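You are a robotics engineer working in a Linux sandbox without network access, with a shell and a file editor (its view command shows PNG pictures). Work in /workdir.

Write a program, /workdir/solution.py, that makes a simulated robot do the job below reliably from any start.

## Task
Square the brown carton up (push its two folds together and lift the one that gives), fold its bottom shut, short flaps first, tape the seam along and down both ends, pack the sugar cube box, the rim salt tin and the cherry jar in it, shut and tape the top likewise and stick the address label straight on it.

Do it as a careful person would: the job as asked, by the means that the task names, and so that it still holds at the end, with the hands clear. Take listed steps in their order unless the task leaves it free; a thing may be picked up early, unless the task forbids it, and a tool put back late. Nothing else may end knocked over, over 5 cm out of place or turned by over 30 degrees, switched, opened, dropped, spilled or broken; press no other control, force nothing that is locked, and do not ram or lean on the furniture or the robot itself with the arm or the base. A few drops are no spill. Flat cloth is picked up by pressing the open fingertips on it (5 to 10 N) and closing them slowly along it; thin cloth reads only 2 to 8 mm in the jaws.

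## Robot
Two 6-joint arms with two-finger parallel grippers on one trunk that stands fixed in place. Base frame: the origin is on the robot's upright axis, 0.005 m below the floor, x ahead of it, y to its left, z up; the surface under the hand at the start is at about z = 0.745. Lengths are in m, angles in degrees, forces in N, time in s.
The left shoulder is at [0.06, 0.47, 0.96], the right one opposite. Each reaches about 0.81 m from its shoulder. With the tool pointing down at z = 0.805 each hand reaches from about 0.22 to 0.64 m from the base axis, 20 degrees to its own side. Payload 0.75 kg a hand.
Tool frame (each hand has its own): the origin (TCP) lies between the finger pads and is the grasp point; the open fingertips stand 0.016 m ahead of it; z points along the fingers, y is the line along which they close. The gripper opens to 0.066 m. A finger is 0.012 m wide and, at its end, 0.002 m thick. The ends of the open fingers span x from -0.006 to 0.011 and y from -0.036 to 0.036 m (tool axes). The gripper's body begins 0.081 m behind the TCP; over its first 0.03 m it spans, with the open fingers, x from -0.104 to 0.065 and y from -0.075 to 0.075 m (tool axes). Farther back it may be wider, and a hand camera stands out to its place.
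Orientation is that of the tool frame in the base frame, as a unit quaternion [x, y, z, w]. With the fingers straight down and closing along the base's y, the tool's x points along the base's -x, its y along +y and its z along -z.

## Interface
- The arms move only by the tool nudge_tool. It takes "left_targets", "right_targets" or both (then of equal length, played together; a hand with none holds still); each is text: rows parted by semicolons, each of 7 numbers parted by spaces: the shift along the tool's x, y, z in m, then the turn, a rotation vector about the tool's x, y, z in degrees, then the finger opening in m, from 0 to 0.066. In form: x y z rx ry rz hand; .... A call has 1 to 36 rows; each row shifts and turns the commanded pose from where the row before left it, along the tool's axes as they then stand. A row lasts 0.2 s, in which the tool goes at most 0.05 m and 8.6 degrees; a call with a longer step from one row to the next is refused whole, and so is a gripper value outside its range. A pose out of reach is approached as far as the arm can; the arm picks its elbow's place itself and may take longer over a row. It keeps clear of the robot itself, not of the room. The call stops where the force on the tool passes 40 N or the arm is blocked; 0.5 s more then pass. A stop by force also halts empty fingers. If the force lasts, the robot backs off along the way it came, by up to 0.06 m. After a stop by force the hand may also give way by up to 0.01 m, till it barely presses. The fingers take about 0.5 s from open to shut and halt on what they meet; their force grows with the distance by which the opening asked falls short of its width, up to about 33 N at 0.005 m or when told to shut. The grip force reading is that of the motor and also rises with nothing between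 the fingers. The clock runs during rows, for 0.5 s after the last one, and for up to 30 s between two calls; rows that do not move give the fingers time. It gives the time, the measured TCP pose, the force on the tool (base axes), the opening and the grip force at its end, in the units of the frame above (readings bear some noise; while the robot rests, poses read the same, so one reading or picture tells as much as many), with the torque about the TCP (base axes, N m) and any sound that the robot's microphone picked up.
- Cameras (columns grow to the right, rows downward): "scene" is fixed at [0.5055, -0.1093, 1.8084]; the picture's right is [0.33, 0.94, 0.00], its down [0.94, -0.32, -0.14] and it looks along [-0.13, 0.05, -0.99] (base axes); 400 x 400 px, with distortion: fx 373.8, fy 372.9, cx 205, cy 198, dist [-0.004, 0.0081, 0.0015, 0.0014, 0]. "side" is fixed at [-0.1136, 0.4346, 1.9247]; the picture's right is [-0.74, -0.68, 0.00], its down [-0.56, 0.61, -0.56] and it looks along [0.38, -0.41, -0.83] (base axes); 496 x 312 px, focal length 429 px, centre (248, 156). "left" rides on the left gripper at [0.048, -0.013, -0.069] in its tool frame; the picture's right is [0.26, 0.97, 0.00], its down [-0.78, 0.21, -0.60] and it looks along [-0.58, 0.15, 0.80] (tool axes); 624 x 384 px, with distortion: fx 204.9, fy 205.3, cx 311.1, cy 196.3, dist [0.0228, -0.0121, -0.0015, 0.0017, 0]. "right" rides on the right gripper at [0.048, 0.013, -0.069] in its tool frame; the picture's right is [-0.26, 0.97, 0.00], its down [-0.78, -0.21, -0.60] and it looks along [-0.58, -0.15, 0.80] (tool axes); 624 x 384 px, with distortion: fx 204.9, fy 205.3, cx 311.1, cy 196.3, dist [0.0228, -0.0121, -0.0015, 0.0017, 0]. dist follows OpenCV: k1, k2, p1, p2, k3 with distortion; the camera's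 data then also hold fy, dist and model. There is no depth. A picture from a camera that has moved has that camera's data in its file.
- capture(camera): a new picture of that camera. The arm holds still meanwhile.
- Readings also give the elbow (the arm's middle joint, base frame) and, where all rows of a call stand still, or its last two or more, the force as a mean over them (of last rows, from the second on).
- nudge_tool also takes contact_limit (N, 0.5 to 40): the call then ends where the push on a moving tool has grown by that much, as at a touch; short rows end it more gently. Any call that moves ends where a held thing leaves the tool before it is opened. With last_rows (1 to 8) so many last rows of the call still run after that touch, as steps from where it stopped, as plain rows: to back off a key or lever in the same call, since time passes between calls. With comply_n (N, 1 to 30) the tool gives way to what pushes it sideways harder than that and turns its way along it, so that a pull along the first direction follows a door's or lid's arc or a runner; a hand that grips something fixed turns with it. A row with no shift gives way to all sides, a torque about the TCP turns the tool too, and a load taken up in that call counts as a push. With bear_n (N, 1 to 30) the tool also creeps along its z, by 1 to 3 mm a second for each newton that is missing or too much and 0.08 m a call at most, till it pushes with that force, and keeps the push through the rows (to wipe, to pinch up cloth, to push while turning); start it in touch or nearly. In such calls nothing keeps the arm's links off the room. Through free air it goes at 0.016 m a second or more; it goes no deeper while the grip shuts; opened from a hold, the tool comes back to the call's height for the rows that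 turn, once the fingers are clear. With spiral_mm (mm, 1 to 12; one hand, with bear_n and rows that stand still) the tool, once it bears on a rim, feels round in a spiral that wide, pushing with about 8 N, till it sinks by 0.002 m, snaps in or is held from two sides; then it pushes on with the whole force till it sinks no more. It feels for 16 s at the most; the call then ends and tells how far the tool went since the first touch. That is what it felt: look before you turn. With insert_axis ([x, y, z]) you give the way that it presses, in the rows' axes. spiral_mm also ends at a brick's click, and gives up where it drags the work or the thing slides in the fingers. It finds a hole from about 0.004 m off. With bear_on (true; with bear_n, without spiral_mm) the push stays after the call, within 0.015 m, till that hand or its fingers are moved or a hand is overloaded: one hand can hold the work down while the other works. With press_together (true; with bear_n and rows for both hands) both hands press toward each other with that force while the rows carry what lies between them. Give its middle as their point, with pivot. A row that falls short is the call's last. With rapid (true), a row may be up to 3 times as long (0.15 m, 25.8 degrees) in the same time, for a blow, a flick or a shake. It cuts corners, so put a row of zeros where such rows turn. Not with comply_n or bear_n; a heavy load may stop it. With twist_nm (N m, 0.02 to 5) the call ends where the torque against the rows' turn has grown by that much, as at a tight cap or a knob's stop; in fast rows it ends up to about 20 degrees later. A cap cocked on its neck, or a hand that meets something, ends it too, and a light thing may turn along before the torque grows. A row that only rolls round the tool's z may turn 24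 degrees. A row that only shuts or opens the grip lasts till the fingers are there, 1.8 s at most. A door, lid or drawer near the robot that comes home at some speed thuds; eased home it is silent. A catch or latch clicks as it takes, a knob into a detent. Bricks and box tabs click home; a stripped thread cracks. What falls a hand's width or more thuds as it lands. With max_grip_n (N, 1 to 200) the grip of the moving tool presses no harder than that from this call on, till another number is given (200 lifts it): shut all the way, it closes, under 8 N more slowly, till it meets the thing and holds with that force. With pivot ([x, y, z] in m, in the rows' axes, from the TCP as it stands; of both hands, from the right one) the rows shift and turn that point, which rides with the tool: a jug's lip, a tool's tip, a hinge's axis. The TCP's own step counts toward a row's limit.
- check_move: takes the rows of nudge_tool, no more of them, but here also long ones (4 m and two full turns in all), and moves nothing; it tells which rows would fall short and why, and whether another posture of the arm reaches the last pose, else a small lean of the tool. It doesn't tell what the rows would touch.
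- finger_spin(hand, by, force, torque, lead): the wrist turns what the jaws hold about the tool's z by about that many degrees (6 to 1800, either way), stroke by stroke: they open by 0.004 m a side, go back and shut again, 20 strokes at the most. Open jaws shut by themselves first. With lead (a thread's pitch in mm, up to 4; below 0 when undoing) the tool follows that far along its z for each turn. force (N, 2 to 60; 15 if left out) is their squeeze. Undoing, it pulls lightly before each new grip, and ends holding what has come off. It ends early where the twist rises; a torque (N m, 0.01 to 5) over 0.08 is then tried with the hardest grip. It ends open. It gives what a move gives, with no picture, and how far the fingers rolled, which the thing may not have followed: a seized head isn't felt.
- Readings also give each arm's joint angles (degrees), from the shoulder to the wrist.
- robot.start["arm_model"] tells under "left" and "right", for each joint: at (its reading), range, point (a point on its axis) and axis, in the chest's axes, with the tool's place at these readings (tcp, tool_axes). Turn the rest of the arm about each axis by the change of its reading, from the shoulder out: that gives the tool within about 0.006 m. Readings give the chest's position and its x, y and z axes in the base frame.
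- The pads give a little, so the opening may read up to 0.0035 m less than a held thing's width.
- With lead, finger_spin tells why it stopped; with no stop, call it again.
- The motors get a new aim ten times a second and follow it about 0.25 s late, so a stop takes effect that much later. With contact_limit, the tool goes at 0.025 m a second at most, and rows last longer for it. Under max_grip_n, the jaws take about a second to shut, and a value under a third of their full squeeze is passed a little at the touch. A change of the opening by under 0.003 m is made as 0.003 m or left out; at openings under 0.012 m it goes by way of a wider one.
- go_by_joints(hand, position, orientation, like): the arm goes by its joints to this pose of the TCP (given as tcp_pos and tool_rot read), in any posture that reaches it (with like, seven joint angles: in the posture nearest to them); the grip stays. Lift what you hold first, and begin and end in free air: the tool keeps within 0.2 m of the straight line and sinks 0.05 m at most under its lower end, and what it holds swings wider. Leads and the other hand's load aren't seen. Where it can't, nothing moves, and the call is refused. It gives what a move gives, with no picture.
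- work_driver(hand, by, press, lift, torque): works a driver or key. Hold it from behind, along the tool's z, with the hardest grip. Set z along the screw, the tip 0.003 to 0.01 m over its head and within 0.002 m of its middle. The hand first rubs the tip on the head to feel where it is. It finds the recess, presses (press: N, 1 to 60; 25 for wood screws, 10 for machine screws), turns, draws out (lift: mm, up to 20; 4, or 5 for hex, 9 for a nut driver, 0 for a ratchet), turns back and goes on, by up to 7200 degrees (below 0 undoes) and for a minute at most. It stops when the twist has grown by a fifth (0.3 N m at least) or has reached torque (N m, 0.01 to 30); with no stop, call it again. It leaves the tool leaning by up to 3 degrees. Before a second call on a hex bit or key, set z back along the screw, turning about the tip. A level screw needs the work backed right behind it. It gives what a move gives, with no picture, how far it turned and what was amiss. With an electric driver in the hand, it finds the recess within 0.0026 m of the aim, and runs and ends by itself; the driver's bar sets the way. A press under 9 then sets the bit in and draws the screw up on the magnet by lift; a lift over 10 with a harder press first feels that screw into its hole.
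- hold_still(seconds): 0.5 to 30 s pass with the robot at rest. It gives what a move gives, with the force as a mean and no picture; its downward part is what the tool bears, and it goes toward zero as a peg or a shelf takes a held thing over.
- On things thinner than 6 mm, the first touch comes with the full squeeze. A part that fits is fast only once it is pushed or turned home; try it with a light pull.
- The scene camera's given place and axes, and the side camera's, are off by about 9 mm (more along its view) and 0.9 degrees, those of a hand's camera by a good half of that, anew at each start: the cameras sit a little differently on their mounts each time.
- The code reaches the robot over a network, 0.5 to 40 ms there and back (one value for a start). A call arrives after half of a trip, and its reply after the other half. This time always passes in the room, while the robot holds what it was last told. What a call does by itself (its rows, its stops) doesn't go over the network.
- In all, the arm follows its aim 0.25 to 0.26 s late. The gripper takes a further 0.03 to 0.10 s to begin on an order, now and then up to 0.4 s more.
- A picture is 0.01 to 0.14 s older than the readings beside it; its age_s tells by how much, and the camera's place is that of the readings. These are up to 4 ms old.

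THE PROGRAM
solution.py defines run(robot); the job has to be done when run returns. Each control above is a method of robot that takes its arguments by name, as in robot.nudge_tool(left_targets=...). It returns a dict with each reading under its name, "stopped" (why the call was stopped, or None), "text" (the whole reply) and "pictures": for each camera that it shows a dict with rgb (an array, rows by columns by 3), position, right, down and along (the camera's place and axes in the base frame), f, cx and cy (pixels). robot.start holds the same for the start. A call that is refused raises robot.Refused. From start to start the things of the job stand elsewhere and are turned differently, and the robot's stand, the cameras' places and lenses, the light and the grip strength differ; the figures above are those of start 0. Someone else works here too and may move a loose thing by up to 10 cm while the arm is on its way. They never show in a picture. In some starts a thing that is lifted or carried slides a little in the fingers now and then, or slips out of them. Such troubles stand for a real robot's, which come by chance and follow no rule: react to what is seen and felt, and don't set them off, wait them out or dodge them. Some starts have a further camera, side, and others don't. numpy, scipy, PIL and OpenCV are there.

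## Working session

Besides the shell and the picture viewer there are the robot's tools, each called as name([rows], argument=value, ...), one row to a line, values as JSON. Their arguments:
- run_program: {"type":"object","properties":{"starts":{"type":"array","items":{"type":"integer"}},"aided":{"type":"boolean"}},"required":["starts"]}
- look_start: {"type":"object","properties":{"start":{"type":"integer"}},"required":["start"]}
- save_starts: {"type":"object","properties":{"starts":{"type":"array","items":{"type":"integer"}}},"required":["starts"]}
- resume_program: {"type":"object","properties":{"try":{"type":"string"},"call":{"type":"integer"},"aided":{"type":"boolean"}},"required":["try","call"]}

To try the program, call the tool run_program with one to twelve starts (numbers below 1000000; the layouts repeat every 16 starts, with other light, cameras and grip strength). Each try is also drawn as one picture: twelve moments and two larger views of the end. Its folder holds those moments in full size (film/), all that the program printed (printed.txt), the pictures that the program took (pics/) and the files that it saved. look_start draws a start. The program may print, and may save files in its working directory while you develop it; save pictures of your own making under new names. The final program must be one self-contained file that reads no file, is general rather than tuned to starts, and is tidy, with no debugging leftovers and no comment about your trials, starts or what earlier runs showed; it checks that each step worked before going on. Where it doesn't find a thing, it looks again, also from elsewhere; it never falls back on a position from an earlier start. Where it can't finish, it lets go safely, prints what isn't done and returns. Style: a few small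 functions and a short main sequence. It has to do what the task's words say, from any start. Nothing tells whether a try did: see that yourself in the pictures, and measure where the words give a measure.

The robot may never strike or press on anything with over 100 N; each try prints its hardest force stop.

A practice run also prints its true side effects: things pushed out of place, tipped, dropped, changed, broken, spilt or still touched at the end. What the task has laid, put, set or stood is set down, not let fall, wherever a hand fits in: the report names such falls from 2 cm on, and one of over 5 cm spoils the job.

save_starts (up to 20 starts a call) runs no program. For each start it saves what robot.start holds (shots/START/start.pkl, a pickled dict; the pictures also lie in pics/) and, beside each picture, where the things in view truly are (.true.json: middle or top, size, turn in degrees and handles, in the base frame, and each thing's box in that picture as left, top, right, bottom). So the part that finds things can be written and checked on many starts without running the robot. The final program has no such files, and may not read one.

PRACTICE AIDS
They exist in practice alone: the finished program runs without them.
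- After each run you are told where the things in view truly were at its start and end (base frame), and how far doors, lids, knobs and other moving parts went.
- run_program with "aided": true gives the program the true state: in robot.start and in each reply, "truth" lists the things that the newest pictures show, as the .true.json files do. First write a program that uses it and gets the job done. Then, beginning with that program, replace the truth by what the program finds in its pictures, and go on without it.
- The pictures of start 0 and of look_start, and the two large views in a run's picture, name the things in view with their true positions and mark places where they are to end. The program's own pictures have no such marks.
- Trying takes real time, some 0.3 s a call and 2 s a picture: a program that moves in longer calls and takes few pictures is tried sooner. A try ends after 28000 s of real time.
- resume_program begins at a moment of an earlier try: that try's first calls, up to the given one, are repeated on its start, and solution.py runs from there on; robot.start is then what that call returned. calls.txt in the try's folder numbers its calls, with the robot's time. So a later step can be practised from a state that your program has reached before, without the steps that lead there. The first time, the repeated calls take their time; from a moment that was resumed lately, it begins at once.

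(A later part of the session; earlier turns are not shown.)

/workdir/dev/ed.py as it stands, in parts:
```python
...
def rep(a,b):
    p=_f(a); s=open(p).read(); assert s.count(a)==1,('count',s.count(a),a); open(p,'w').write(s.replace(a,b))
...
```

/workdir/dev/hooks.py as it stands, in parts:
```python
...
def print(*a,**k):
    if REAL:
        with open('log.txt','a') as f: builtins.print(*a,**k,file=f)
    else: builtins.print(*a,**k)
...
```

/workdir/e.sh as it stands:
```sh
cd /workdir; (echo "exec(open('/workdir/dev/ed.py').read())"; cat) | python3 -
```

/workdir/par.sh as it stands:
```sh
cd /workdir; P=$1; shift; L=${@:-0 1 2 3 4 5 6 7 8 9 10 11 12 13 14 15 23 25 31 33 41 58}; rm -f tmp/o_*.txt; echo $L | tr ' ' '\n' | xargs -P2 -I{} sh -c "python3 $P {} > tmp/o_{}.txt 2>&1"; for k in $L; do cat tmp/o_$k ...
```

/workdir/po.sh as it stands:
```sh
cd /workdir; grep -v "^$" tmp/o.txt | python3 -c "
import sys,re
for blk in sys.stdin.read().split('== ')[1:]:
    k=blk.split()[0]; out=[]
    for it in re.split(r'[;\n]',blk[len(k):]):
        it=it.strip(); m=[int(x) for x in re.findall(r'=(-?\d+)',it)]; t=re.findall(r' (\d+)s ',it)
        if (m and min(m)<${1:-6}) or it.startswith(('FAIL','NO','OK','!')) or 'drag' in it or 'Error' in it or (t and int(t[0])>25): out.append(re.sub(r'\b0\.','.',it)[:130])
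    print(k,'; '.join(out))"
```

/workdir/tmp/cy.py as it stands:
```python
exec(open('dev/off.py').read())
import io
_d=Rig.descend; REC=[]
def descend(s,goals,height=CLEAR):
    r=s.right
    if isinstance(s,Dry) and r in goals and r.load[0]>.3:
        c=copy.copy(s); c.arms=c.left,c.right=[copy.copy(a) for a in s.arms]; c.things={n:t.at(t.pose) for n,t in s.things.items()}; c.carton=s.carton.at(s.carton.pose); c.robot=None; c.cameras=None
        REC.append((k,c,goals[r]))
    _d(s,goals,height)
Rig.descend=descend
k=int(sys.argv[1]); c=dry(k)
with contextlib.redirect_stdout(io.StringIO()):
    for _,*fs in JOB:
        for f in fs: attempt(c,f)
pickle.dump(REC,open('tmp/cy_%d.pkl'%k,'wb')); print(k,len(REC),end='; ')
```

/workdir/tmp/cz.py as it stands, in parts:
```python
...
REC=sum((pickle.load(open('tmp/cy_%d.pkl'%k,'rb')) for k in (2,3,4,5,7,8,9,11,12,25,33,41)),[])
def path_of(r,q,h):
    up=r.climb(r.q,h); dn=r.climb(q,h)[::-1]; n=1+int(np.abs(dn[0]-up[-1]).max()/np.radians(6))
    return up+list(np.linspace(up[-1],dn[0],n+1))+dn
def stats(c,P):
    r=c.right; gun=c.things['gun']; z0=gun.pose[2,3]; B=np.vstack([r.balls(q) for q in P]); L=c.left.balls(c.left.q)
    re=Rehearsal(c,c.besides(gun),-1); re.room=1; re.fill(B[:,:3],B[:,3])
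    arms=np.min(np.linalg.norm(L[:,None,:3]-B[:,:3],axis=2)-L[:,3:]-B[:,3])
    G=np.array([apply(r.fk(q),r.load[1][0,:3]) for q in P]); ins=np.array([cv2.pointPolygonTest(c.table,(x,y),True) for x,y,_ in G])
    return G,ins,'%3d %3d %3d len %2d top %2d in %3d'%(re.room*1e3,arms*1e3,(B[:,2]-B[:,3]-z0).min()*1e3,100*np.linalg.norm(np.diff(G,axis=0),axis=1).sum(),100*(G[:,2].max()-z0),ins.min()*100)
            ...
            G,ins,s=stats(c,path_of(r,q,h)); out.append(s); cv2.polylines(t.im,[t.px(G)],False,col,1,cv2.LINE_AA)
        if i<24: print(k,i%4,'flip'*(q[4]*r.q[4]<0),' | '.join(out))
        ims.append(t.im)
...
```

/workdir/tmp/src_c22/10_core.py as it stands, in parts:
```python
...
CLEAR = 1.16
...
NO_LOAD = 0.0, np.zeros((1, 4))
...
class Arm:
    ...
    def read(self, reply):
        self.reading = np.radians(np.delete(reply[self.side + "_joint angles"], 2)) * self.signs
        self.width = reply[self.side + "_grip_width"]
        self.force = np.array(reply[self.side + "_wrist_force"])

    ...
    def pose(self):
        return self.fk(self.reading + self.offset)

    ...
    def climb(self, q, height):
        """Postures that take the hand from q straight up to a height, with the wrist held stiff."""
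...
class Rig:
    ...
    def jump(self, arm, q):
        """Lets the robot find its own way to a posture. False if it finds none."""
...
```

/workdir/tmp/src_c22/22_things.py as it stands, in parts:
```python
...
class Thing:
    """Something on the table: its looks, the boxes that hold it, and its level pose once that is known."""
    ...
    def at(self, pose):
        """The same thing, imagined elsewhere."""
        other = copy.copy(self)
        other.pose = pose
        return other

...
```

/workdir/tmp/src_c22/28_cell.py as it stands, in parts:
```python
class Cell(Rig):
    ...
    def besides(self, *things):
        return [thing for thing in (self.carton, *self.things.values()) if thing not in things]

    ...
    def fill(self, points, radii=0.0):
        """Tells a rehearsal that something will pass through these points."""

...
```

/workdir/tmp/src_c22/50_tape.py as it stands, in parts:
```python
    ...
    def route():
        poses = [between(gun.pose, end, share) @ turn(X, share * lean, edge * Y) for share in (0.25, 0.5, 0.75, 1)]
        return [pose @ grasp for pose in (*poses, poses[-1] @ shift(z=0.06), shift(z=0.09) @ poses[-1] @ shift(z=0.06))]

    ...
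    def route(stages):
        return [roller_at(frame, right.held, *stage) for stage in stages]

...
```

View /workdir/tmp/a.png

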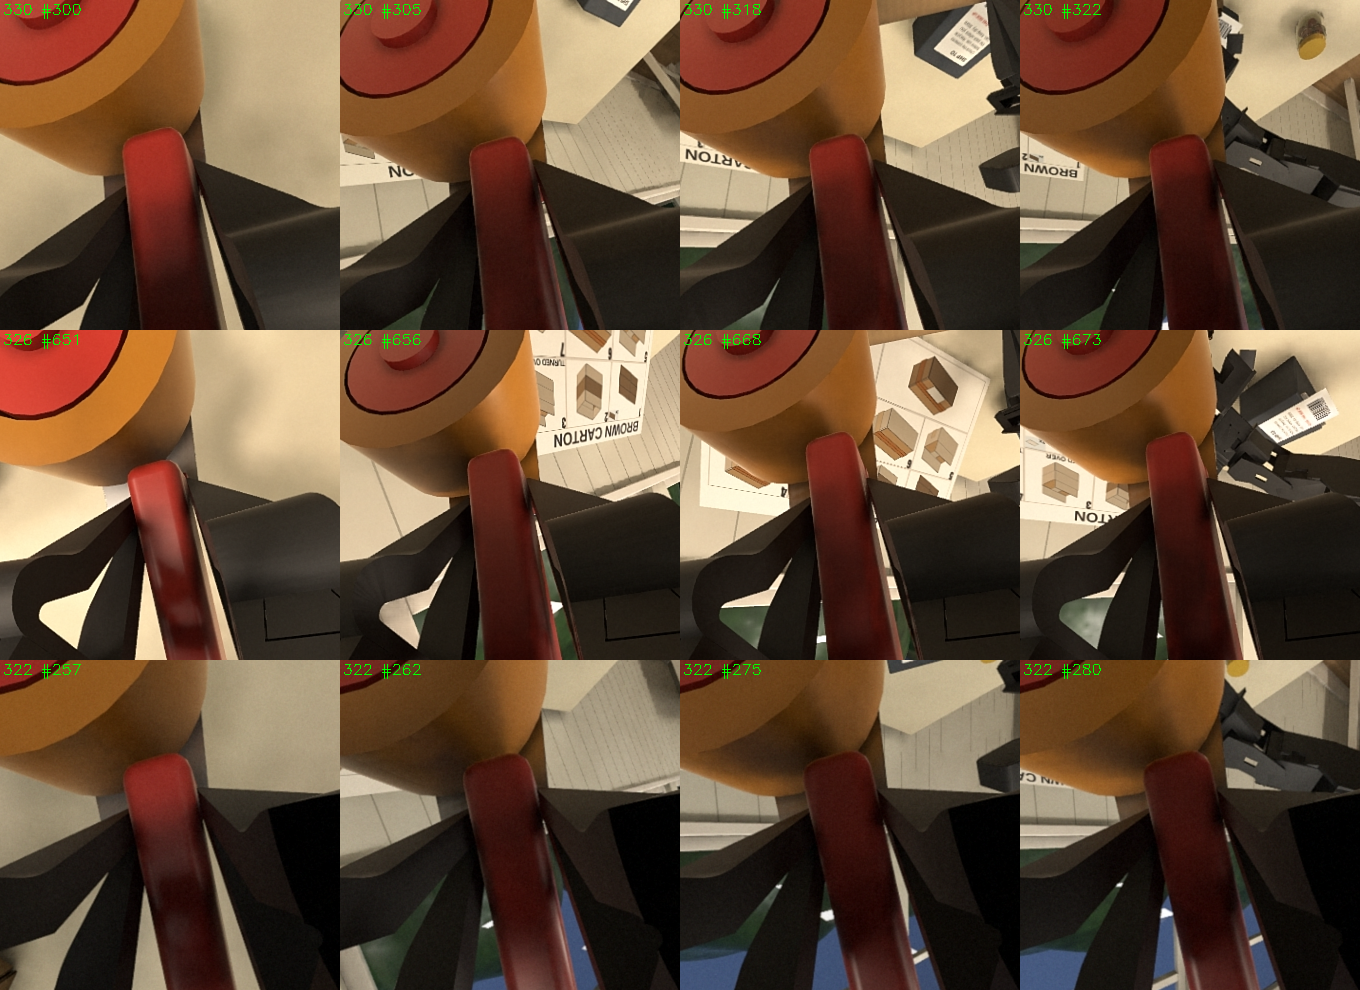

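```bash
cd /workdir && sed -i "s/'flip'\*(q\[4\]\*r.q\[4\]<0)/'flip'*int(q[4]*r.q[4]<0)/" tmp/cz.py && rm tmp/a.png && python3 tmp/cz.py
```

```text
2 0   58 182  87 len 55 top 44 in  13 |  33 167  87 len 34 top 38 in  13
2 1   47  45  94 len 68 top 47 in  13 |  16  12  94 len 49 top 39 in  13
2 2   58 196  87 len 59 top 44 in  13 |  41 161  87 len 26 top 29 in  13
2 3   48  52  94 len 73 top 45 in  13 |  23  11  94 len 42 top 31 in  13
3 0   58 198  88 len 63 top 45 in  14 |  58 198  88 len 37 top 38 in  14
3 1   45 103  89 len 70 top 50 in  16 |  22 103  89 len 48 top 39 in  17
3 2   58 198  88 len 70 top 45 in  14 |  58 198  52 len 31 top 29 in  14
3 3   48 103  89 len 73 top 47 in  17 |  24 103  89 len 39 top 31 in  17
4 0   58 188  87 len 53 top 43 in  14 |  36 171  87 len 34 top 38 in  14
4 1   44  75  96 len 63 top 44 in  14 | -19  80  96 len 44 top 39 in  14
4 2   58 198  87 len 56 top 43 in  14 |  44 165  87 len 24 top 29 in  14
4 3   48  98  96 len 67 top 44 in  14 |  -2  74  96 len 37 top 31 in  14
5 0   58 198  87 len 61 top 43 in  14 |  -8 195  87 len 40 top 38 in  14
5 1   48  99 100 len 76 top 43 in  14 | -13  99 100 len 54 top 39 in  14
5 2   58 198  87 len 66 top 43 in  14 | -10 191  87 len 33 top 29 in  14
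5 3   48 103 100 len 80 top 43 in  13 | -13  95 100 len 48 top 31 in  13
7 0   58 198  87 len 65 top 45 in  15 |  58 198  87 len 40 top 38 in  15
7 1   46 103  90 len 73 top 50 in  17 |  25 103  90 len 52 top 39 in  17
7 2   58 198  87 len 73 top 45 in  16 |  58 198  53 len 34 top 29 in  15
7 3   48 103  90 len 77 top 47 in  17 |  25 103  90 len 44 top 31 in  17
8 0   58 198  87 len 58 top 43 in  15 |  45 191  87 len 38 top 38 in  15
8 1   46 101 100 len 72 top 43 in  15 | -12 102 100 len 51 top 39 in  15
8 2   58 198  87 len 62 top 43 in  15 |  53 186  87 len 30 top 29 in  15
8 3   48 103 100 len 76 top 43 in  13 |  10 102 100 len 44 top 31 in  13
```

View /workdir/tmp/a.png

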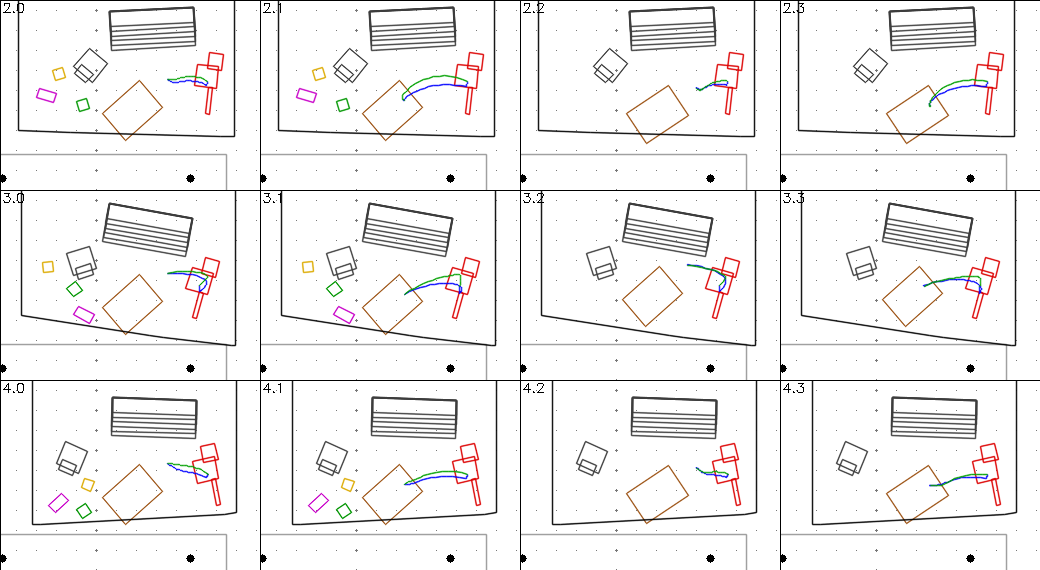

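```bash
cd /workdir && sed -n 1,45p src/22_things.py | grep -n "class Thing" -A26 | head -40; sh e.sh <<'E'
rep('''    def put_back(self, arm):
''','''    def descend(self, goals, height=CLEAR):
        """Takes each arm to its joint angles from above. A load goes no higher than it must, lest it fall far."""
        for arm, q in goals.items():
            if arm.load is not NO_LOAD and same_bend(arm.q, q):
                height = carrying_height(self, arm, q)
        super().descend(goals, height)

    def put_back(self, arm):
''')
rep('''            if path[0][4] * arm.q[4] > 0.05 or not self.jump(arm, path[0]):''','''            if same_bend(arm.q, path[0]) or not self.jump(arm, path[0]):''')
rep('''class Arm:
''','''def same_bend(q, other):
    """Whether two postures have the wrist clearly bent the same way."""
    return q[4] * other[4] > 0.05


class Arm:
''')
rep('''    motion(cell, *option)
    return option
''','''    motion(cell, *option)
    return option


def carrying_height(cell, arm, q):
    """The least height at which a hand can swing its load to a posture, well clear of everything."""
    def swing_at(rig, height):
        ends = [arm.climb(end, height)[-1] for end in (arm.q, q)]
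        balls = np.vstack([arm.balls(posture) for posture in np.linspace(*ends, 30)])
        rig.fill(balls[:, :3], balls[:, 3] + 0.02)

    other = cell.arms[arm is cell.left]
    boxes = [[(-1, -1, 0), (1, 1, cell.carton.pose[2, 3])], *((b[:3] - b[3], b[:3] + b[3]) for b in other.balls(other.q))]
    things = [*cell.besides(arm.cargo), Thing("table and other hand", None, boxes, None).at(np.eye(4))]
    return (possible(cell, swing_at, zip(np.arange(0.86, CLEAR, 0.04)), things, 0.012) or [CLEAR])[0]
''')
E
cat > tmp/cw.py <<'E'
exec(open('tmp/cz.py').read().split("if __name__")[0])
possible=_possible
for i,(k,c,q) in enumerate(REC):
    r=c.right; r.cargo=c.things['gun']; t=time.time(); h=carrying_height(c,r,q)
    print('%2d'%k if i%4==0 else '|','%.2f'%h,stats(c,path_of(r,q,h))[2][:12],end='%.1fs\n'%(time.time()-t) if i%4==3 else '')
E
python3 tmp/cw.py; awk 'length>124{print FILENAME": "FNR": "length}' src/*.py
```

```text
11:class Thing:
12-    """Something on the table: its looks, the boxes that hold it, and its level pose once that is known."""
13-
14-    def __init__(self, name, marks, boxes, pitch, yaws=ROUND):
15-        self.name, self.marks, self.boxes, self.pitch, self.yaws = name, marks, np.array(boxes), pitch, np.array(yaws)
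16-        self.pose, self.round, self.tipped = None, yaws is ROUND, 0
17-
18-    @cached_property
19-    def points(self):
20-        return np.vstack([grid(*(np.linspace(low, high, 2 + int((high - low) / 0.05)) for low, high in box.T))
21-                          for box in self.boxes])
22-
23-    def at(self, pose):
24-        """The same thing, imagined elsewhere."""
25-        other = copy.copy(self)
26-        other.pose = pose
27-        return other
28-
29-    def grown(self):
30-        return Thing(self.name, None, self.boxes + [[-0.008], [0.008]], None).at(self.pose)
31-
32-    def spot(self, views, near, reach, yaw=None):
33-        """How surely the thing is found within some reach of a point of the table, and near a yaw if one is given."""
34-        steps, yaws = span(reach, self.pitch), self.yaws if yaw is None or self.round else yaw + span(20, 10)
35-        pose, score = search(views, self.marks, near[2], near[0] + steps, near[1] + steps, yaws)
36-        if score > 0.3:
37-            self.pose = pose
 2 0.86  33 167  87 | 1.10  45  38  94 | 0.86  41 161  87 | 1.06  43  37  94 0.1s
 3 0.86  58 198  88 | 1.02  35 103  89 | 0.86  58 198  52 | 0.98  33 103  89 0.0s
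 4 0.86  36 171  87 | 1.06  34  70  96 | 0.86  44 165  87 | 1.02  32  74  96 0.0s
 5 0.98  33 196  87 | 1.02  38  99 100 | 0.98  38 194  87 | 1.02  37  97 100 0.0s
 7 0.86  58 198  87 | 0.98  34 103  90 | 0.86  58 198  53 | 0.98  34 103  90 0.0s
 8 0.86  46 191  87 | 1.06  36 101 100 | 0.86  54 186  87 | 0.98  34 101 100 0.0s
 9 0.90  44 183  87 | 1.06  22  71  90 | 0.86  34 178  87 | 1.06  22  81  90 0.1s
11 0.98  39 198  87 | 1.10  37 103  98 | 0.98  44 198  87 | 1.06  37 103  98 0.1s
12 0.86  36 192  87 | 1.06  27  83  91 | 0.90  47 194  87 | 0.98  27 103  91 0.0s
25 0.86  43 184  88 | 1.06  36  70  91 | 0.86  44 185  88 | 0.98  36  97  91 0.0s
33 0.86  46 198  87 | 1.10  37 103  97 | 0.86  52 195  87 | 1.06  37 103  97 0.1s
41 0.86  46 186  88 | 1.02  31  76  95 | 0.86  40 192  88 | 0.98  31 138  95 0.0s
```

```bash
cd /workdir && grep -c "carrying_height" src/*.py | grep -v :0; sh e.sh <<'E'
rep('''*route([(-0.17, 0.11, 75), (0.05, 0.12, 80)])]}, step=0.015)''','''*route([(-0.17, 0.11, 75), (0.05, 0.12, 80), onto[0]])]}, step=0.015)''')
E
sed -i 's/with contextlib.redirect_stdout(io.StringIO()):/print("\\n==",k,end=" ")\nif 1:/; s/print(k,len(REC),end=.; .)/print("OK",len(REC))/' tmp/cy.py; sh par.sh tmp/cy.py 2 3 4 5 7 8 9 11 12 25 33 41 > tmp/o.txt; sh po.sh -1 | cut -c1-200; python3 tmp/cw.py; awk 'length>124{print FILENAME": "FNR": "length}' src/*.py
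```

```text
src/28_cell.py:1
src/30_plan.py:1
2 OK 4
3 OK 4
4 NO move_it_away [(.300 .030 90)] move_good=-13 remove=-3 tin/box=0; OK 4
5 OK 4
7 NO move_it_away [(.300 .030 90)] table=-21 move_good=-15; NO move_it_away [(.300 .030 90)] table=-21 move_good=-15; NO move_it_away [(.300 .030 90)] table=-21 move_good=-15; OK 4
8 remove 0s [drag_good box(.275 .048 111) (.270 .090 90) 0 90 90]; OK 4
9 OK 4
11 OK 4
12 OK 4
25 OK 4
33 OK 4
41 !ARMS ('run_tape', 134) 6; !ARMS ('run_tape', 135) 9; OK 4
 2 0.86  33 167  87 | 0.86  54 151  94 | 0.86  41 161  87 | 0.86  57 157  94 0.0s
 3 0.86  58 198  88 | 0.86  54 204  89 | 0.86  58 198  52 | 0.86  50 204  55 0.0s
 4 0.86  36 171  87 | 0.86  44 171  96 | 0.86  44 165  87 | 0.86  50 166  96 0.0s
 5 0.98  33 196  87 | 0.98  37 203 100 | 0.98  38 194  87 | 0.98  41 198 100 0.0s
 7 0.86  58 198  87 | 0.86  56 204  90 | 0.86  58 198  53 | 0.86  53 204  56 0.0s
 8 0.86  46 191  87 | 0.86  46 203 100 | 0.86  54 186  87 | 0.86  53 195 100 0.0s
 9 0.90  44 183  87 | 0.90  22 176  90 | 0.86  34 178  87 | 0.90  22 177  90 0.0s
11 0.98  39 198  87 | 0.94  34 204  98 | 0.98  44 198  87 | 0.98  37 204  98 0.0s
12 0.86  36 192  87 | 0.90  27 191  91 | 0.90  47 194  87 | 0.90  27 198  91 0.0s
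25 0.86  43 184  88 | 0.86  44 179  91 | 0.86  44 185  88 | 0.86  44 188  91 0.0s
33 0.86  46 198  87 | 0.86  48 204  97 | 0.86  52 195  87 | 0.86  52 204  97 0.0s
41 0.86  46 186  88 | 0.90  31 188  95 | 0.86  40 192  88 | 0.90  31 237  95 0.0s
```

```bash
cd /workdir && cat src/*.py > solution.py && rm -rf tmp/src_c23 && cp -r src tmp/src_c23 && python3 -m py_compile solution.py && wc solution.py && diff -r tmp/src_c22 src | grep -c '^[<>]'
```

```text
 1999 11718 94329 solution.py
29
```

run_program(starts=[334,335,336,337,338,339,340,341,342,343,344,345])

```text
start 334: the program ran to its end; ended at 1488 s after 767 calls; force stops 0; side effects: none; picture: runs/164_start334/film.png
truly, at the start (base frame, m): brown carton middle [0.339, -0.093, 0.74], turned -91.0 degrees; sugar cube box middle [0.24, 0.155, 0.756], turned -91.0 degrees; brown carton inside top [0.289, -0.092, 0.827], turned -91.0 degrees; rim salt tin middle [0.388, 0.073, 0.756], turned -108.0 degrees; cherry jar middle [0.471, 0.057, 0.769], turned 162.0 degrees; address label middle [0.451, 0.179, 0.814], turned -91.0 degrees; label feeder middle [0.477, 0.179, 0.776], turned -91.0 degrees; brown carton back wall middle [0.334, -0.263, 0.75], turned to 178.0 degrees (shut 90.0, open 0.0); brown carton back top flap middle [0.433, -0.265, 0.75], turned to 0.0 degrees (shut 90.0, open 0.0); brown carton front top flap middle [0.438, -0.095, 0.74], turned to 0.0 degrees (shut 90.0, open 0.0); brown carton left wall middle [0.34, -0.058, 0.747], turned to 2.0 degrees (shut 90.0, open 0.0); brown carton left top flap middle [0.435, -0.06, 0.747], turned to 0.0 degrees (shut 90.0, open 0.0); brown carton right wall middle [0.334, -0.298, 0.743], turned to 2.0 degrees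 (shut 90.0, open 0.0); brown carton back bottom flap middle [0.236, -0.26, 0.75], turned to 0.0 degrees (shut 90.0, open 0.0); brown carton front bottom flap middle [0.24, -0.09, 0.74], turned to 0.0 degrees (shut 90.0, open 0.0); brown carton left bottom flap middle [0.245, -0.055, 0.747], turned to 0.0 degrees (shut 90.0, open 0.0)
truly, at the end (base frame, m): brown carton middle [0.46, -0.148, 0.796], turned -53.0 degrees; brown carton inside top [0.391, -0.2, 0.746], turned -53.0 degrees; rim salt tin middle [0.342, -0.13, 0.763], turned -8.0 degrees; cherry jar middle [0.442, -0.269, 0.776], turned 79.0 degrees; address label middle [0.416, -0.162, 0.854], turned -142.0 degrees; brown carton back top flap middle [0.352, -0.221, 0.852], turned to 90.1 degrees (shut 90.0, open 0.0); brown carton right top flap middle [0.437, -0.259, 0.848], turned to 89.9 degrees (shut 90.0, open 0.0); red tape gun middle [0.344, -0.533, 0.768], turned 9.0 degrees; brown carton back wall middle [0.317, -0.247, 0.796], turned to 88.0 degrees (shut 90.0, open 0.0); brown carton right wall middle [0.462, -0.295, 0.796], turned to 92.0 degrees (shut 90.0, open 0.0)
truly, parts that move: brown carton back wall turns from 90 (shut) to 0 (open) degrees: 178 at the start, 45 to 178 on the way, 88 at the end; brown carton back top flap turns from 90 (shut) to 0 (open) degrees: 0 at the start, 0 to 90.3 on the way, 90.1 at the end; brown carton front top flap turns from 90 (shut) to 0 (open) degrees: 0 at the start, -0.6 to 90.3 on the way, 90.1 at the end; brown carton left wall turns from 90 (shut) to 0 (open) degrees: 2 at the start, 2 to 135 on the way, 92 at the end; brown carton left top flap turns from 90 (shut) to 0 (open) degrees: 0 at the start, 0 to 105.8 on the way, 89.9 at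 the end; brown carton right wall turns from 90 (shut) to 0 (open) degrees: 2 at the start, 2 to 135 on the way, 92 at the end; brown carton back bottom flap turns from 90 (shut) to 0 (open) degrees: 0 at the start, -0.4 to 90.3 on the way, 90 at the end; brown carton front bottom flap turns from 90 (shut) to 0 (open) degrees: 0 at the start, -0.2 to 90.3 on the way, 90 at the end

start 335: the program ran to its end; ended at 1598 s after 832 calls; force stops 0; side effects: none; picture: runs/164_start335/film.png
truly, at the start (base frame, m): brown carton middle [0.3, -0.109, 0.739], turned -97.0 degrees; sugar cube box middle [0.459, 0.177, 0.754], turned 112.0 degrees; brown carton inside top [0.251, -0.103, 0.825], turned -97.0 degrees; rim salt tin middle [0.473, 0.035, 0.754], turned -62.0 degrees; cherry jar middle [0.317, 0.14, 0.767], turned 146.0 degrees; address label middle [0.563, 0.171, 0.812], turned -109.0 degrees; brown carton left wall middle [0.305, -0.074, 0.745], turned to 2.0 degrees (shut 90.0, open 0.0); brown carton left top flap middle [0.399, -0.086, 0.745], turned to 0.0 degrees (shut 90.0, open 0.0); brown carton front top flap middle [0.398, -0.121, 0.739], turned to 0.0 degrees (shut 90.0, open 0.0); brown carton left bottom flap middle [0.21, -0.063, 0.745], turned to 0.0 degrees (shut 90.0, open 0.0); label feeder middle [0.588, 0.162, 0.774], turned -109.0 degrees; brown carton front bottom flap middle [0.202, -0.097, 0.739], turned to 0.0 degrees (shut 90.0, open 0.0); brown carton back wall middle [0.28, -0.278, 0.748], turned to 178.0 degrees (shut 90.0, open 0.0); brown carton back top flap middle [0.378, -0.29, 0.748], turned to 0.0 degrees (shut 90.0, open 0.0); brown carton back bottom flap middle [0.182, -0.266, 0.748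], turned to 0.0 degrees (shut 90.0, open 0.0)
truly, at the end (base frame, m): brown carton middle [0.469, -0.148, 0.794], turned -52.0 degrees; sugar cube box middle [0.401, -0.204, 0.761], turned -53.0 degrees; brown carton inside top [0.401, -0.201, 0.745], turned -52.0 degrees; rim salt tin middle [0.353, -0.14, 0.761], turned -117.0 degrees; cherry jar middle [0.45, -0.271, 0.774], turned 34.0 degrees; address label middle [0.425, -0.162, 0.852], turned -143.0 degrees; brown carton back top flap middle [0.363, -0.224, 0.85], turned to 90.1 degrees (shut 90.0, open 0.0); red tape gun middle [0.354, -0.517, 0.766], turned -6.0 degrees; brown carton right top flap middle [0.448, -0.261, 0.846], turned to 89.9 degrees (shut 90.0, open 0.0); brown carton back wall middle [0.329, -0.25, 0.794], turned to 88.3 degrees (shut 90.0, open 0.0); brown carton right wall middle [0.474, -0.296, 0.794], turned to 91.7 degrees (shut 90.0, open 0.0)
truly, parts that move: brown carton left wall turns from 90 (shut) to 0 (open) degrees: 2 at the start, 2 to 135 on the way, 91.7 at the end; brown carton left top flap turns from 90 (shut) to 0 (open) degrees: 0 at the start, 0 to 104.6 on the way, 89.9 at the end; brown carton front top flap turns from 90 (shut) to 0 (open) degrees: 0 at the start, -1 to 90.3 on the way, 90.2 at the end; brown carton left bottom flap turns from 90 (shut) to 0 (open) degrees: 0 at the start, 0 to 104.6 on the way, 89.7 at the end; brown carton front bottom flap turns from 90 (shut) to 0 (open) degrees: 0 at the start, 0 to 90.3 on the way, 90 at the end; brown carton back wall turns from 90 (shut) to 0 (open) degrees: 178 at the start, 45 to 178 on the way, 88.3 at the end; brown carton back top flap turns from 90 (shut) to 0 (open) degrees: 0 at the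 start, -0.2 to 90.3 on the way, 90.1 at the end; brown carton back bottom flap turns from 90 (shut) to 0 (open) degrees: 0 at the start, 0 to 90.3 on the way, 90 at the end

start 336: the program ran to its end; ended at 1897 s after 965 calls; force stops 0; side effects: none; picture: runs/164_start336/film.png
truly, at the start (base frame, m): brown carton middle [0.407, -0.194, 0.75], turned -92.0 degrees; sugar cube box middle [0.505, -0.037, 0.765], turned -11.0 degrees; brown carton inside top [0.357, -0.192, 0.836], turned -92.0 degrees; rim salt tin middle [0.382, 0.242, 0.765], turned -99.0 degrees; cherry jar middle [0.388, -0.016, 0.778], turned -57.0 degrees; address label middle [0.491, 0.12, 0.823], turned -92.0 degrees; brown carton back wall middle [0.4, -0.364, 0.76], turned to 178.0 degrees (shut 90.0, open 0.0); label feeder middle [0.517, 0.12, 0.785], turned -92.0 degrees; brown carton back top flap middle [0.498, -0.368, 0.76], turned to 0.0 degrees (shut 90.0, open 0.0); brown carton back bottom flap middle [0.301, -0.36, 0.76], turned to 0.0 degrees (shut 90.0, open 0.0); brown carton front top flap middle [0.506, -0.199, 0.75], turned to 0.0 degrees (shut 90.0, open 0.0); brown carton left wall middle [0.408, -0.159, 0.757], turned to 2.0 degrees (shut 90.0, open 0.0); brown carton left top flap middle [0.503, -0.163, 0.757], turned to 0.0 degrees (shut 90.0, open 0.0); brown carton front bottom flap middle [0.308, -0.19, 0.75], turned to 0.0 degrees (shut 90.0, open 0.0); brown carton left bottom flap middle [0.314, -0.155, 0.757], turned to 0.0 degrees (shut 90.0, open 0.0); leaflet middle [0.752, -0.249, 0.881], turned -92.0 degrees
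truly, at the end (base frame, m): brown carton middle [0.493, -0.124, 0.805], turned -47.0 degrees; sugar cube box middle [0.433, -0.181, 0.772], turned -48.0 degrees; brown carton inside top [0.429, -0.183, 0.756], turned -47.0 degrees; rim salt tin middle [0.378, -0.122, 0.772], turned -146.0 degrees; address label middle [0.449, -0.145, 0.863], turned -137.0 degrees; brown carton back top flap middle [0.393, -0.208, 0.861], turned to 90.1 degrees (shut 90.0, open 0.0); red tape gun middle [0.383, -0.589, 0.777], turned 8.0 degrees; brown carton right top flap middle [0.482, -0.238, 0.857], turned to 89.9 degrees (shut 90.0, open 0.0); brown carton back wall middle [0.362, -0.238, 0.805], turned to 88.2 degrees (shut 90.0, open 0.0); brown carton right wall middle [0.51, -0.271, 0.805], turned to 91.8 degrees (shut 90.0, open 0.0)
truly, parts that move: brown carton back wall turns from 90 (shut) to 0 (open) degrees: 178 at the start, 45 to 178 on the way, 88.2 at the end; brown carton back top flap turns from 90 (shut) to 0 (open) degrees: 0 at the start, -0.1 to 90.3 on the way, 90.1 at the end; brown carton back bottom flap turns from 90 (shut) to 0 (open) degrees: 0 at the start, -0.3 to 90.3 on the way, 90 at the end; brown carton front top flap turns from 90 (shut) to 0 (open) degrees: 0 at the start, -0.4 to 90.3 on the way, 90.2 at the end; brown carton left wall turns from 90 (shut) to 0 (open) degrees: 2 at the start, 2 to 135 on the way, 91.8 at the end; brown carton left top flap turns from 90 (shut) to 0 (open) degrees: 0 at the start, 0 to 110.9 on the way, 89.9 at the end; brown carton front bottom flap turns from 90 (shut) to 0 (open) degrees: 0 at the start, -0.1 to 90.3 on the way, 90 at the end; brown carton left bottom flap turns from 90 (shut) to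 0 (open) degrees: 0 at the start, 0 to 109.3 on the way, 89.7 at the end

start 337: the program ran to its end; ended at 1571 s after 787 calls; force stops 0; side effects: none; picture: runs/164_start337/film.png
truly, at the start (base frame, m): brown carton middle [0.339, -0.181, 0.739], turned -87.0 degrees; sugar cube box middle [0.223, 0.058, 0.754], turned -87.0 degrees; brown carton inside top [0.29, -0.184, 0.825], turned -87.0 degrees; rim salt tin middle [0.376, 0.214, 0.754], turned -84.0 degrees; cherry jar middle [0.233, 0.195, 0.767], turned 18.0 degrees; address label middle [0.431, 0.098, 0.812], turned -87.0 degrees; label feeder middle [0.457, 0.1, 0.774], turned -87.0 degrees; brown carton left wall middle [0.338, -0.146, 0.746], turned to 2.0 degrees (shut 90.0, open 0.0); brown carton left bottom flap middle [0.243, -0.151, 0.746], turned to 0.0 degrees (shut 90.0, open 0.0); brown carton front bottom flap middle [0.24, -0.186, 0.739], turned to 0.0 degrees (shut 90.0, open 0.0); brown carton left top flap middle [0.432, -0.142, 0.746], turned to 0.0 degrees (shut 90.0, open 0.0); brown carton front top flap middle [0.438, -0.177, 0.739], turned to 0.0 degrees (shut 90.0, open 0.0); brown carton back wall middle [0.347, -0.351, 0.748], turned to 178.0 degrees (shut 90.0, open 0.0); brown carton back bottom flap middle [0.249, -0.356, 0.748], turned to 0.0 degrees (shut 90.0, open 0.0); brown carton back top flap middle [0.446, -0.346, 0.748], turned to 0.0 degrees (shut 90.0, open 0.0); brown carton right wall middle [0.349, -0.386, 0.742], turned to 2.0 degrees (shut 90.0, open 0.0)
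truly, at the end (base frame, m): brown carton middle [0.447, -0.126, 0.794], turned -49.0 degrees; sugar cube box middle [0.383, -0.184, 0.761], turned 131.0 degrees; brown carton inside top [0.382, -0.184, 0.745], turned -49.0 degrees; rim salt tin middle [0.327, -0.121, 0.761], turned -102.0 degrees; cherry jar middle [0.437, -0.249, 0.774], turned -90.0 degrees; address label middle [0.403, -0.143, 0.852], turned -137.0 degrees; brown carton right top flap middle [0.433, -0.239, 0.846], turned to 89.9 degrees (shut 90.0, open 0.0); brown carton back top flap middle [0.345, -0.208, 0.85], turned to 90.1 degrees (shut 90.0, open 0.0); red tape gun middle [0.374, -0.615, 0.766], turned 11.0 degrees; brown carton right wall middle [0.46, -0.273, 0.794], turned to 92.0 degrees (shut 90.0, open 0.0); brown carton back wall middle [0.313, -0.237, 0.794], turned to 88.0 degrees (shut 90.0, open 0.0); brown carton front top flap middle [0.414, -0.155, 0.85], turned to 90.1 degrees (shut 90.0, open 0.0)
truly, parts that move: brown carton left wall turns from 90 (shut) to 0 (open) degrees: 2 at the start, 2 to 135 on the way, 92 at the end; brown carton left bottom flap turns from 90 (shut) to 0 (open) degrees: 0 at the start, 0 to 107.9 on the way, 89.7 at the end; brown carton front bottom flap turns from 90 (shut) to 0 (open) degrees: 0 at the start, -0.2 to 90.3 on the way, 90 at the end; brown carton left top flap turns from 90 (shut) to 0 (open) degrees: 0 at the start, 0 to 103.1 on the way, 89.9 at the end; brown carton front top flap turns from 90 (shut) to 0 (open) degrees: 0 at the start, -1 to 90.3 on the way, 90.1 at the end; brown carton back wall turns from 90 (shut) to 0 (open) degrees: 178 at the start, 45 to 178 on the way, 88 at the end; brown carton back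 bottom flap turns from 90 (shut) to 0 (open) degrees: 0 at the start, -0.7 to 90.3 on the way, 90 at the end; brown carton back top flap turns from 90 (shut) to 0 (open) degrees: 0 at the start, -0.2 to 90.3 on the way, 90.1 at the end

start 338: the program ran to its end; ended at 1380 s after 696 calls; force stops 0; side effects: none; picture: runs/164_start338/film.png
truly, at the start (base frame, m): brown carton middle [0.353, -0.16, 0.747], turned -89.0 degrees; sugar cube box middle [0.475, 0.249, 0.762], turned -107.0 degrees; brown carton inside top [0.304, -0.162, 0.833], turned -89.0 degrees; rim salt tin middle [0.427, 0.068, 0.762], turned 107.0 degrees; cherry jar middle [0.583, 0.188, 0.775], turned 15.0 degrees; address label middle [0.606, 0.046, 0.82], turned -130.0 degrees; brown carton left wall middle [0.352, -0.125, 0.754], turned to 2.0 degrees (shut 90.0, open 0.0); brown carton left bottom flap middle [0.257, -0.128, 0.754], turned to 0.0 degrees (shut 90.0, open 0.0); brown carton front bottom flap middle [0.254, -0.163, 0.747], turned to 0.0 degrees (shut 90.0, open 0.0); brown carton left top flap middle [0.447, -0.123, 0.754], turned to 0.0 degrees (shut 90.0, open 0.0); brown carton front top flap middle [0.452, -0.158, 0.747], turned to 0.0 degrees (shut 90.0, open 0.0); brown carton back wall middle [0.357, -0.33, 0.756], turned to 178.0 degrees (shut 90.0, open 0.0); brown carton back bottom flap middle [0.258, -0.333, 0.756], turned to 0.0 degrees (shut 90.0, open 0.0); brown carton back top flap middle [0.456, -0.328, 0.756], turned to 0.0 degrees (shut 90.0, open 0.0); brown carton right wall middle [0.358, -0.366, 0.75], turned to 2.0 degrees (shut 90.0, open 0.0); label feeder middle [0.626, 0.029, 0.782], turned -130.0 degrees
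truly, at the end (base frame, m): brown carton middle [0.489, -0.119, 0.802], turned -45.0 degrees; sugar cube box middle [0.43, -0.181, 0.769], turned 134.0 degrees; brown carton inside top [0.427, -0.18, 0.753], turned -45.0 degrees; rim salt tin middle [0.373, -0.121, 0.769], turned -128.0 degrees; cherry jar middle [0.491, -0.24, 0.782], turned -40.0 degrees; address label middle [0.445, -0.141, 0.86], turned -133.0 degrees; brown carton back top flap middle [0.392, -0.207, 0.858], turned to 90.1 degrees (shut 90.0, open 0.0); brown carton right top flap middle [0.482, -0.233, 0.854], turned to 89.9 degrees (shut 90.0, open 0.0); brown carton back wall middle [0.362, -0.237, 0.802], turned to 88.3 degrees (shut 90.0, open 0.0)
truly, parts that move: brown carton left wall turns from 90 (shut) to 0 (open) degrees: 2 at the start, 2 to 135 on the way, 91.7 at the end; brown carton left bottom flap turns from 90 (shut) to 0 (open) degrees: 0 at the start, 0 to 106.1 on the way, 89.7 at the end; brown carton front bottom flap turns from 90 (shut) to 0 (open) degrees: 0 at the start, 0 to 90.3 on the way, 90 at the end; brown carton left top flap turns from 90 (shut) to 0 (open) degrees: 0 at the start, 0 to 103.6 on the way, 89.9 at the end; brown carton front top flap turns from 90 (shut) to 0 (open) degrees: 0 at the start, -0.1 to 90.3 on the way, 90.2 at the end; brown carton back wall turns from 90 (shut) to 0 (open) degrees: 178 at the start, 45 to 178 on the way, 88.3 at the end; brown carton back bottom flap turns from 90 (shut) to 0 (open) degrees: 0 at the start, 0 to 90.3 on the way, 90 at the end; brown carton back top flap turns from 90 (shut) to 0 (open) degrees: 0 at the start, 0 to 90.3 on the way, 90.1 at the end

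start 339: the program ran to its end; ended at 1714 s after 854 calls; force stops 0; side effects: none; picture: runs/164_start339/film.png
truly, at the start (base frame, m): brown carton middle [0.374, -0.162, 0.733], turned -68.0 degrees; sugar cube box middle [0.329, 0.062, 0.748], turned 62.0 degrees; brown carton inside top [0.328, -0.18, 0.819], turned -68.0 degrees; rim salt tin middle [0.456, 0.11, 0.748], turned 39.0 degrees; cherry jar middle [0.566, 0.241, 0.761], turned 96.0 degrees; address label middle [0.573, 0.068, 0.806], turned -73.0 degrees; brown carton left bottom flap middle [0.273, -0.165, 0.74], turned to 0.0 degrees (shut 90.0, open 0.0); brown carton left wall middle [0.361, -0.129, 0.74], turned to 2.0 degrees (shut 90.0, open 0.0); brown carton front bottom flap middle [0.282, -0.199, 0.733], turned to 0.0 degrees (shut 90.0, open 0.0); brown carton left top flap middle [0.449, -0.094, 0.74], turned to 0.0 degrees (shut 90.0, open 0.0); brown carton front top flap middle [0.466, -0.125, 0.733], turned to 0.0 degrees (shut 90.0, open 0.0); brown carton back bottom flap middle [0.345, -0.356, 0.742], turned to 0.0 degrees (shut 90.0, open 0.0); brown carton back wall middle [0.437, -0.32, 0.742], turned to 178.0 degrees (shut 90.0, open 0.0)
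truly, at the end (base frame, m): brown carton middle [0.455, -0.153, 0.788], turned -55.0 degrees; sugar cube box middle [0.386, -0.207, 0.755], turned -55.0 degrees; brown carton inside top [0.384, -0.203, 0.739], turned -55.0 degrees; rim salt tin middle [0.336, -0.135, 0.755], turned 15.0 degrees; cherry jar middle [0.431, -0.273, 0.768], turned -49.0 degrees; address label middle [0.409, -0.169, 0.846], turned -145.0 degrees; brown carton right top flap middle [0.429, -0.264, 0.84], turned to 89.9 degrees (shut 90.0, open 0.0); brown carton back top flap middle [0.345, -0.224, 0.844], turned to 90.1 degrees (shut 90.0, open 0.0); brown carton right wall middle [0.453, -0.3, 0.788], turned to 91.6 degrees (shut 90.0, open 0.0); red tape gun middle [0.483, -0.557, 0.76], turned -13.0 degrees; brown carton front top flap middle [0.419, -0.178, 0.844], turned to 90.2 degrees (shut 90.0, open 0.0)
truly, parts that move: brown carton left bottom flap turns from 90 (shut) to 0 (open) degrees: 0 at the start, 0 to 103.5 on the way, 89.7 at the end; brown carton left wall turns from 90 (shut) to 0 (open) degrees: 2 at the start, 2 to 135 on the way, 91.6 at the end; brown carton front bottom flap turns from 90 (shut) to 0 (open) degrees: 0 at the start, 0 to 90.3 on the way, 90 at the end; brown carton left top flap turns from 90 (shut) to 0 (open) degrees: 0 at the start, 0 to 105.8 on the way, 89.9 at the end; brown carton front top flap turns from 90 (shut) to 0 (open) degrees: 0 at the start, -0.3 to 90.3 on the way, 90.2 at the end; brown carton back bottom flap turns from 90 (shut) to 0 (open) degrees: 0 at the start, 0 to 90.3 on the way, 90 at the end; brown carton back wall turns from 90 (shut) to 0 (open) degrees: 178 at the start, 45 to 178 on the way, 88.4 at the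 end; brown carton back top flap turns from 90 (shut) to 0 (open) degrees: 0 at the start, 0 to 90.3 on the way, 90.1 at the end

start 340: the program ran to its end; ended at 1485 s after 753 calls; force stops 0; side effects: none; picture: runs/164_start340/film.png
truly, at the start (base frame, m): sugar cube box middle [0.337, 0.19, 0.755], turned 132.0 degrees; brown carton inside top [0.352, -0.139, 0.826], turned -88.0 degrees; rim salt tin middle [0.296, 0.061, 0.755], turned 123.0 degrees; cherry jar middle [0.429, 0.044, 0.768], turned 159.0 degrees; address label middle [0.541, 0.134, 0.813], turned -113.0 degrees; brown carton left bottom flap middle [0.305, -0.105, 0.747], turned to 0.0 degrees (shut 90.0, open 0.0); brown carton front bottom flap middle [0.302, -0.14, 0.74], turned to 0.0 degrees (shut 90.0, open 0.0); brown carton left wall middle [0.4, -0.102, 0.747], turned to 2.0 degrees (shut 90.0, open 0.0); brown carton back bottom flap middle [0.307, -0.31, 0.75], turned to 0.0 degrees (shut 90.0, open 0.0); brown carton back wall middle [0.406, -0.307, 0.75], turned to 178.0 degrees (shut 90.0, open 0.0); brown carton right bottom flap middle [0.312, -0.345, 0.743], turned to -0.0 degrees (shut 90.0, open 0.0); brown carton left top flap middle [0.495, -0.099, 0.747], turned to 0.0 degrees (shut 90.0, open 0.0); brown carton front top flap middle [0.5, -0.134, 0.74], turned to 0.0 degrees (shut 90.0, open 0.0); brown carton right wall middle [0.407, -0.342, 0.743], turned to 2.0 degrees (shut 90.0, open 0.0); brown carton back top flap middle [0.505, -0.304, 0.75], turned to 0.0 degrees (shut 90.0, open 0.0); brown carton right top flap middle [0.502, -0.339, 0.743], turned to -0.0 degrees (shut 90.0, open 0.0)
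truly, at the end (base frame, m): brown carton middle [0.47, -0.143, 0.795], turned -52.0 degrees; sugar cube box middle [0.4, -0.191, 0.762], turned 127.0 degrees; brown carton inside top [0.401, -0.196, 0.746], turned -52.0 degrees; rim salt tin middle [0.352, -0.127, 0.762], turned -170.0 degrees; cherry jar middle [0.452, -0.262, 0.775], turned 104.0 degrees; address label middle [0.427, -0.157, 0.853], turned -141.0 degrees; brown carton right top flap middle [0.449, -0.255, 0.847], turned to 89.9 degrees (shut 90.0, open 0.0); brown carton back top flap middle [0.363, -0.218, 0.851], turned to 90.1 degrees (shut 90.0, open 0.0); red tape gun middle [0.472, -0.558, 0.767], turned 12.0 degrees; brown carton right wall middle [0.474, -0.29, 0.795], turned to 91.8 degrees (shut 90.0, open 0.0); brown carton front top flap middle [0.436, -0.169, 0.851], turned to 90.2 degrees (shut 90.0, open 0.0); brown carton back wall middle [0.329, -0.245, 0.795], turned to 88.2 degrees (shut 90.0, open 0.0)
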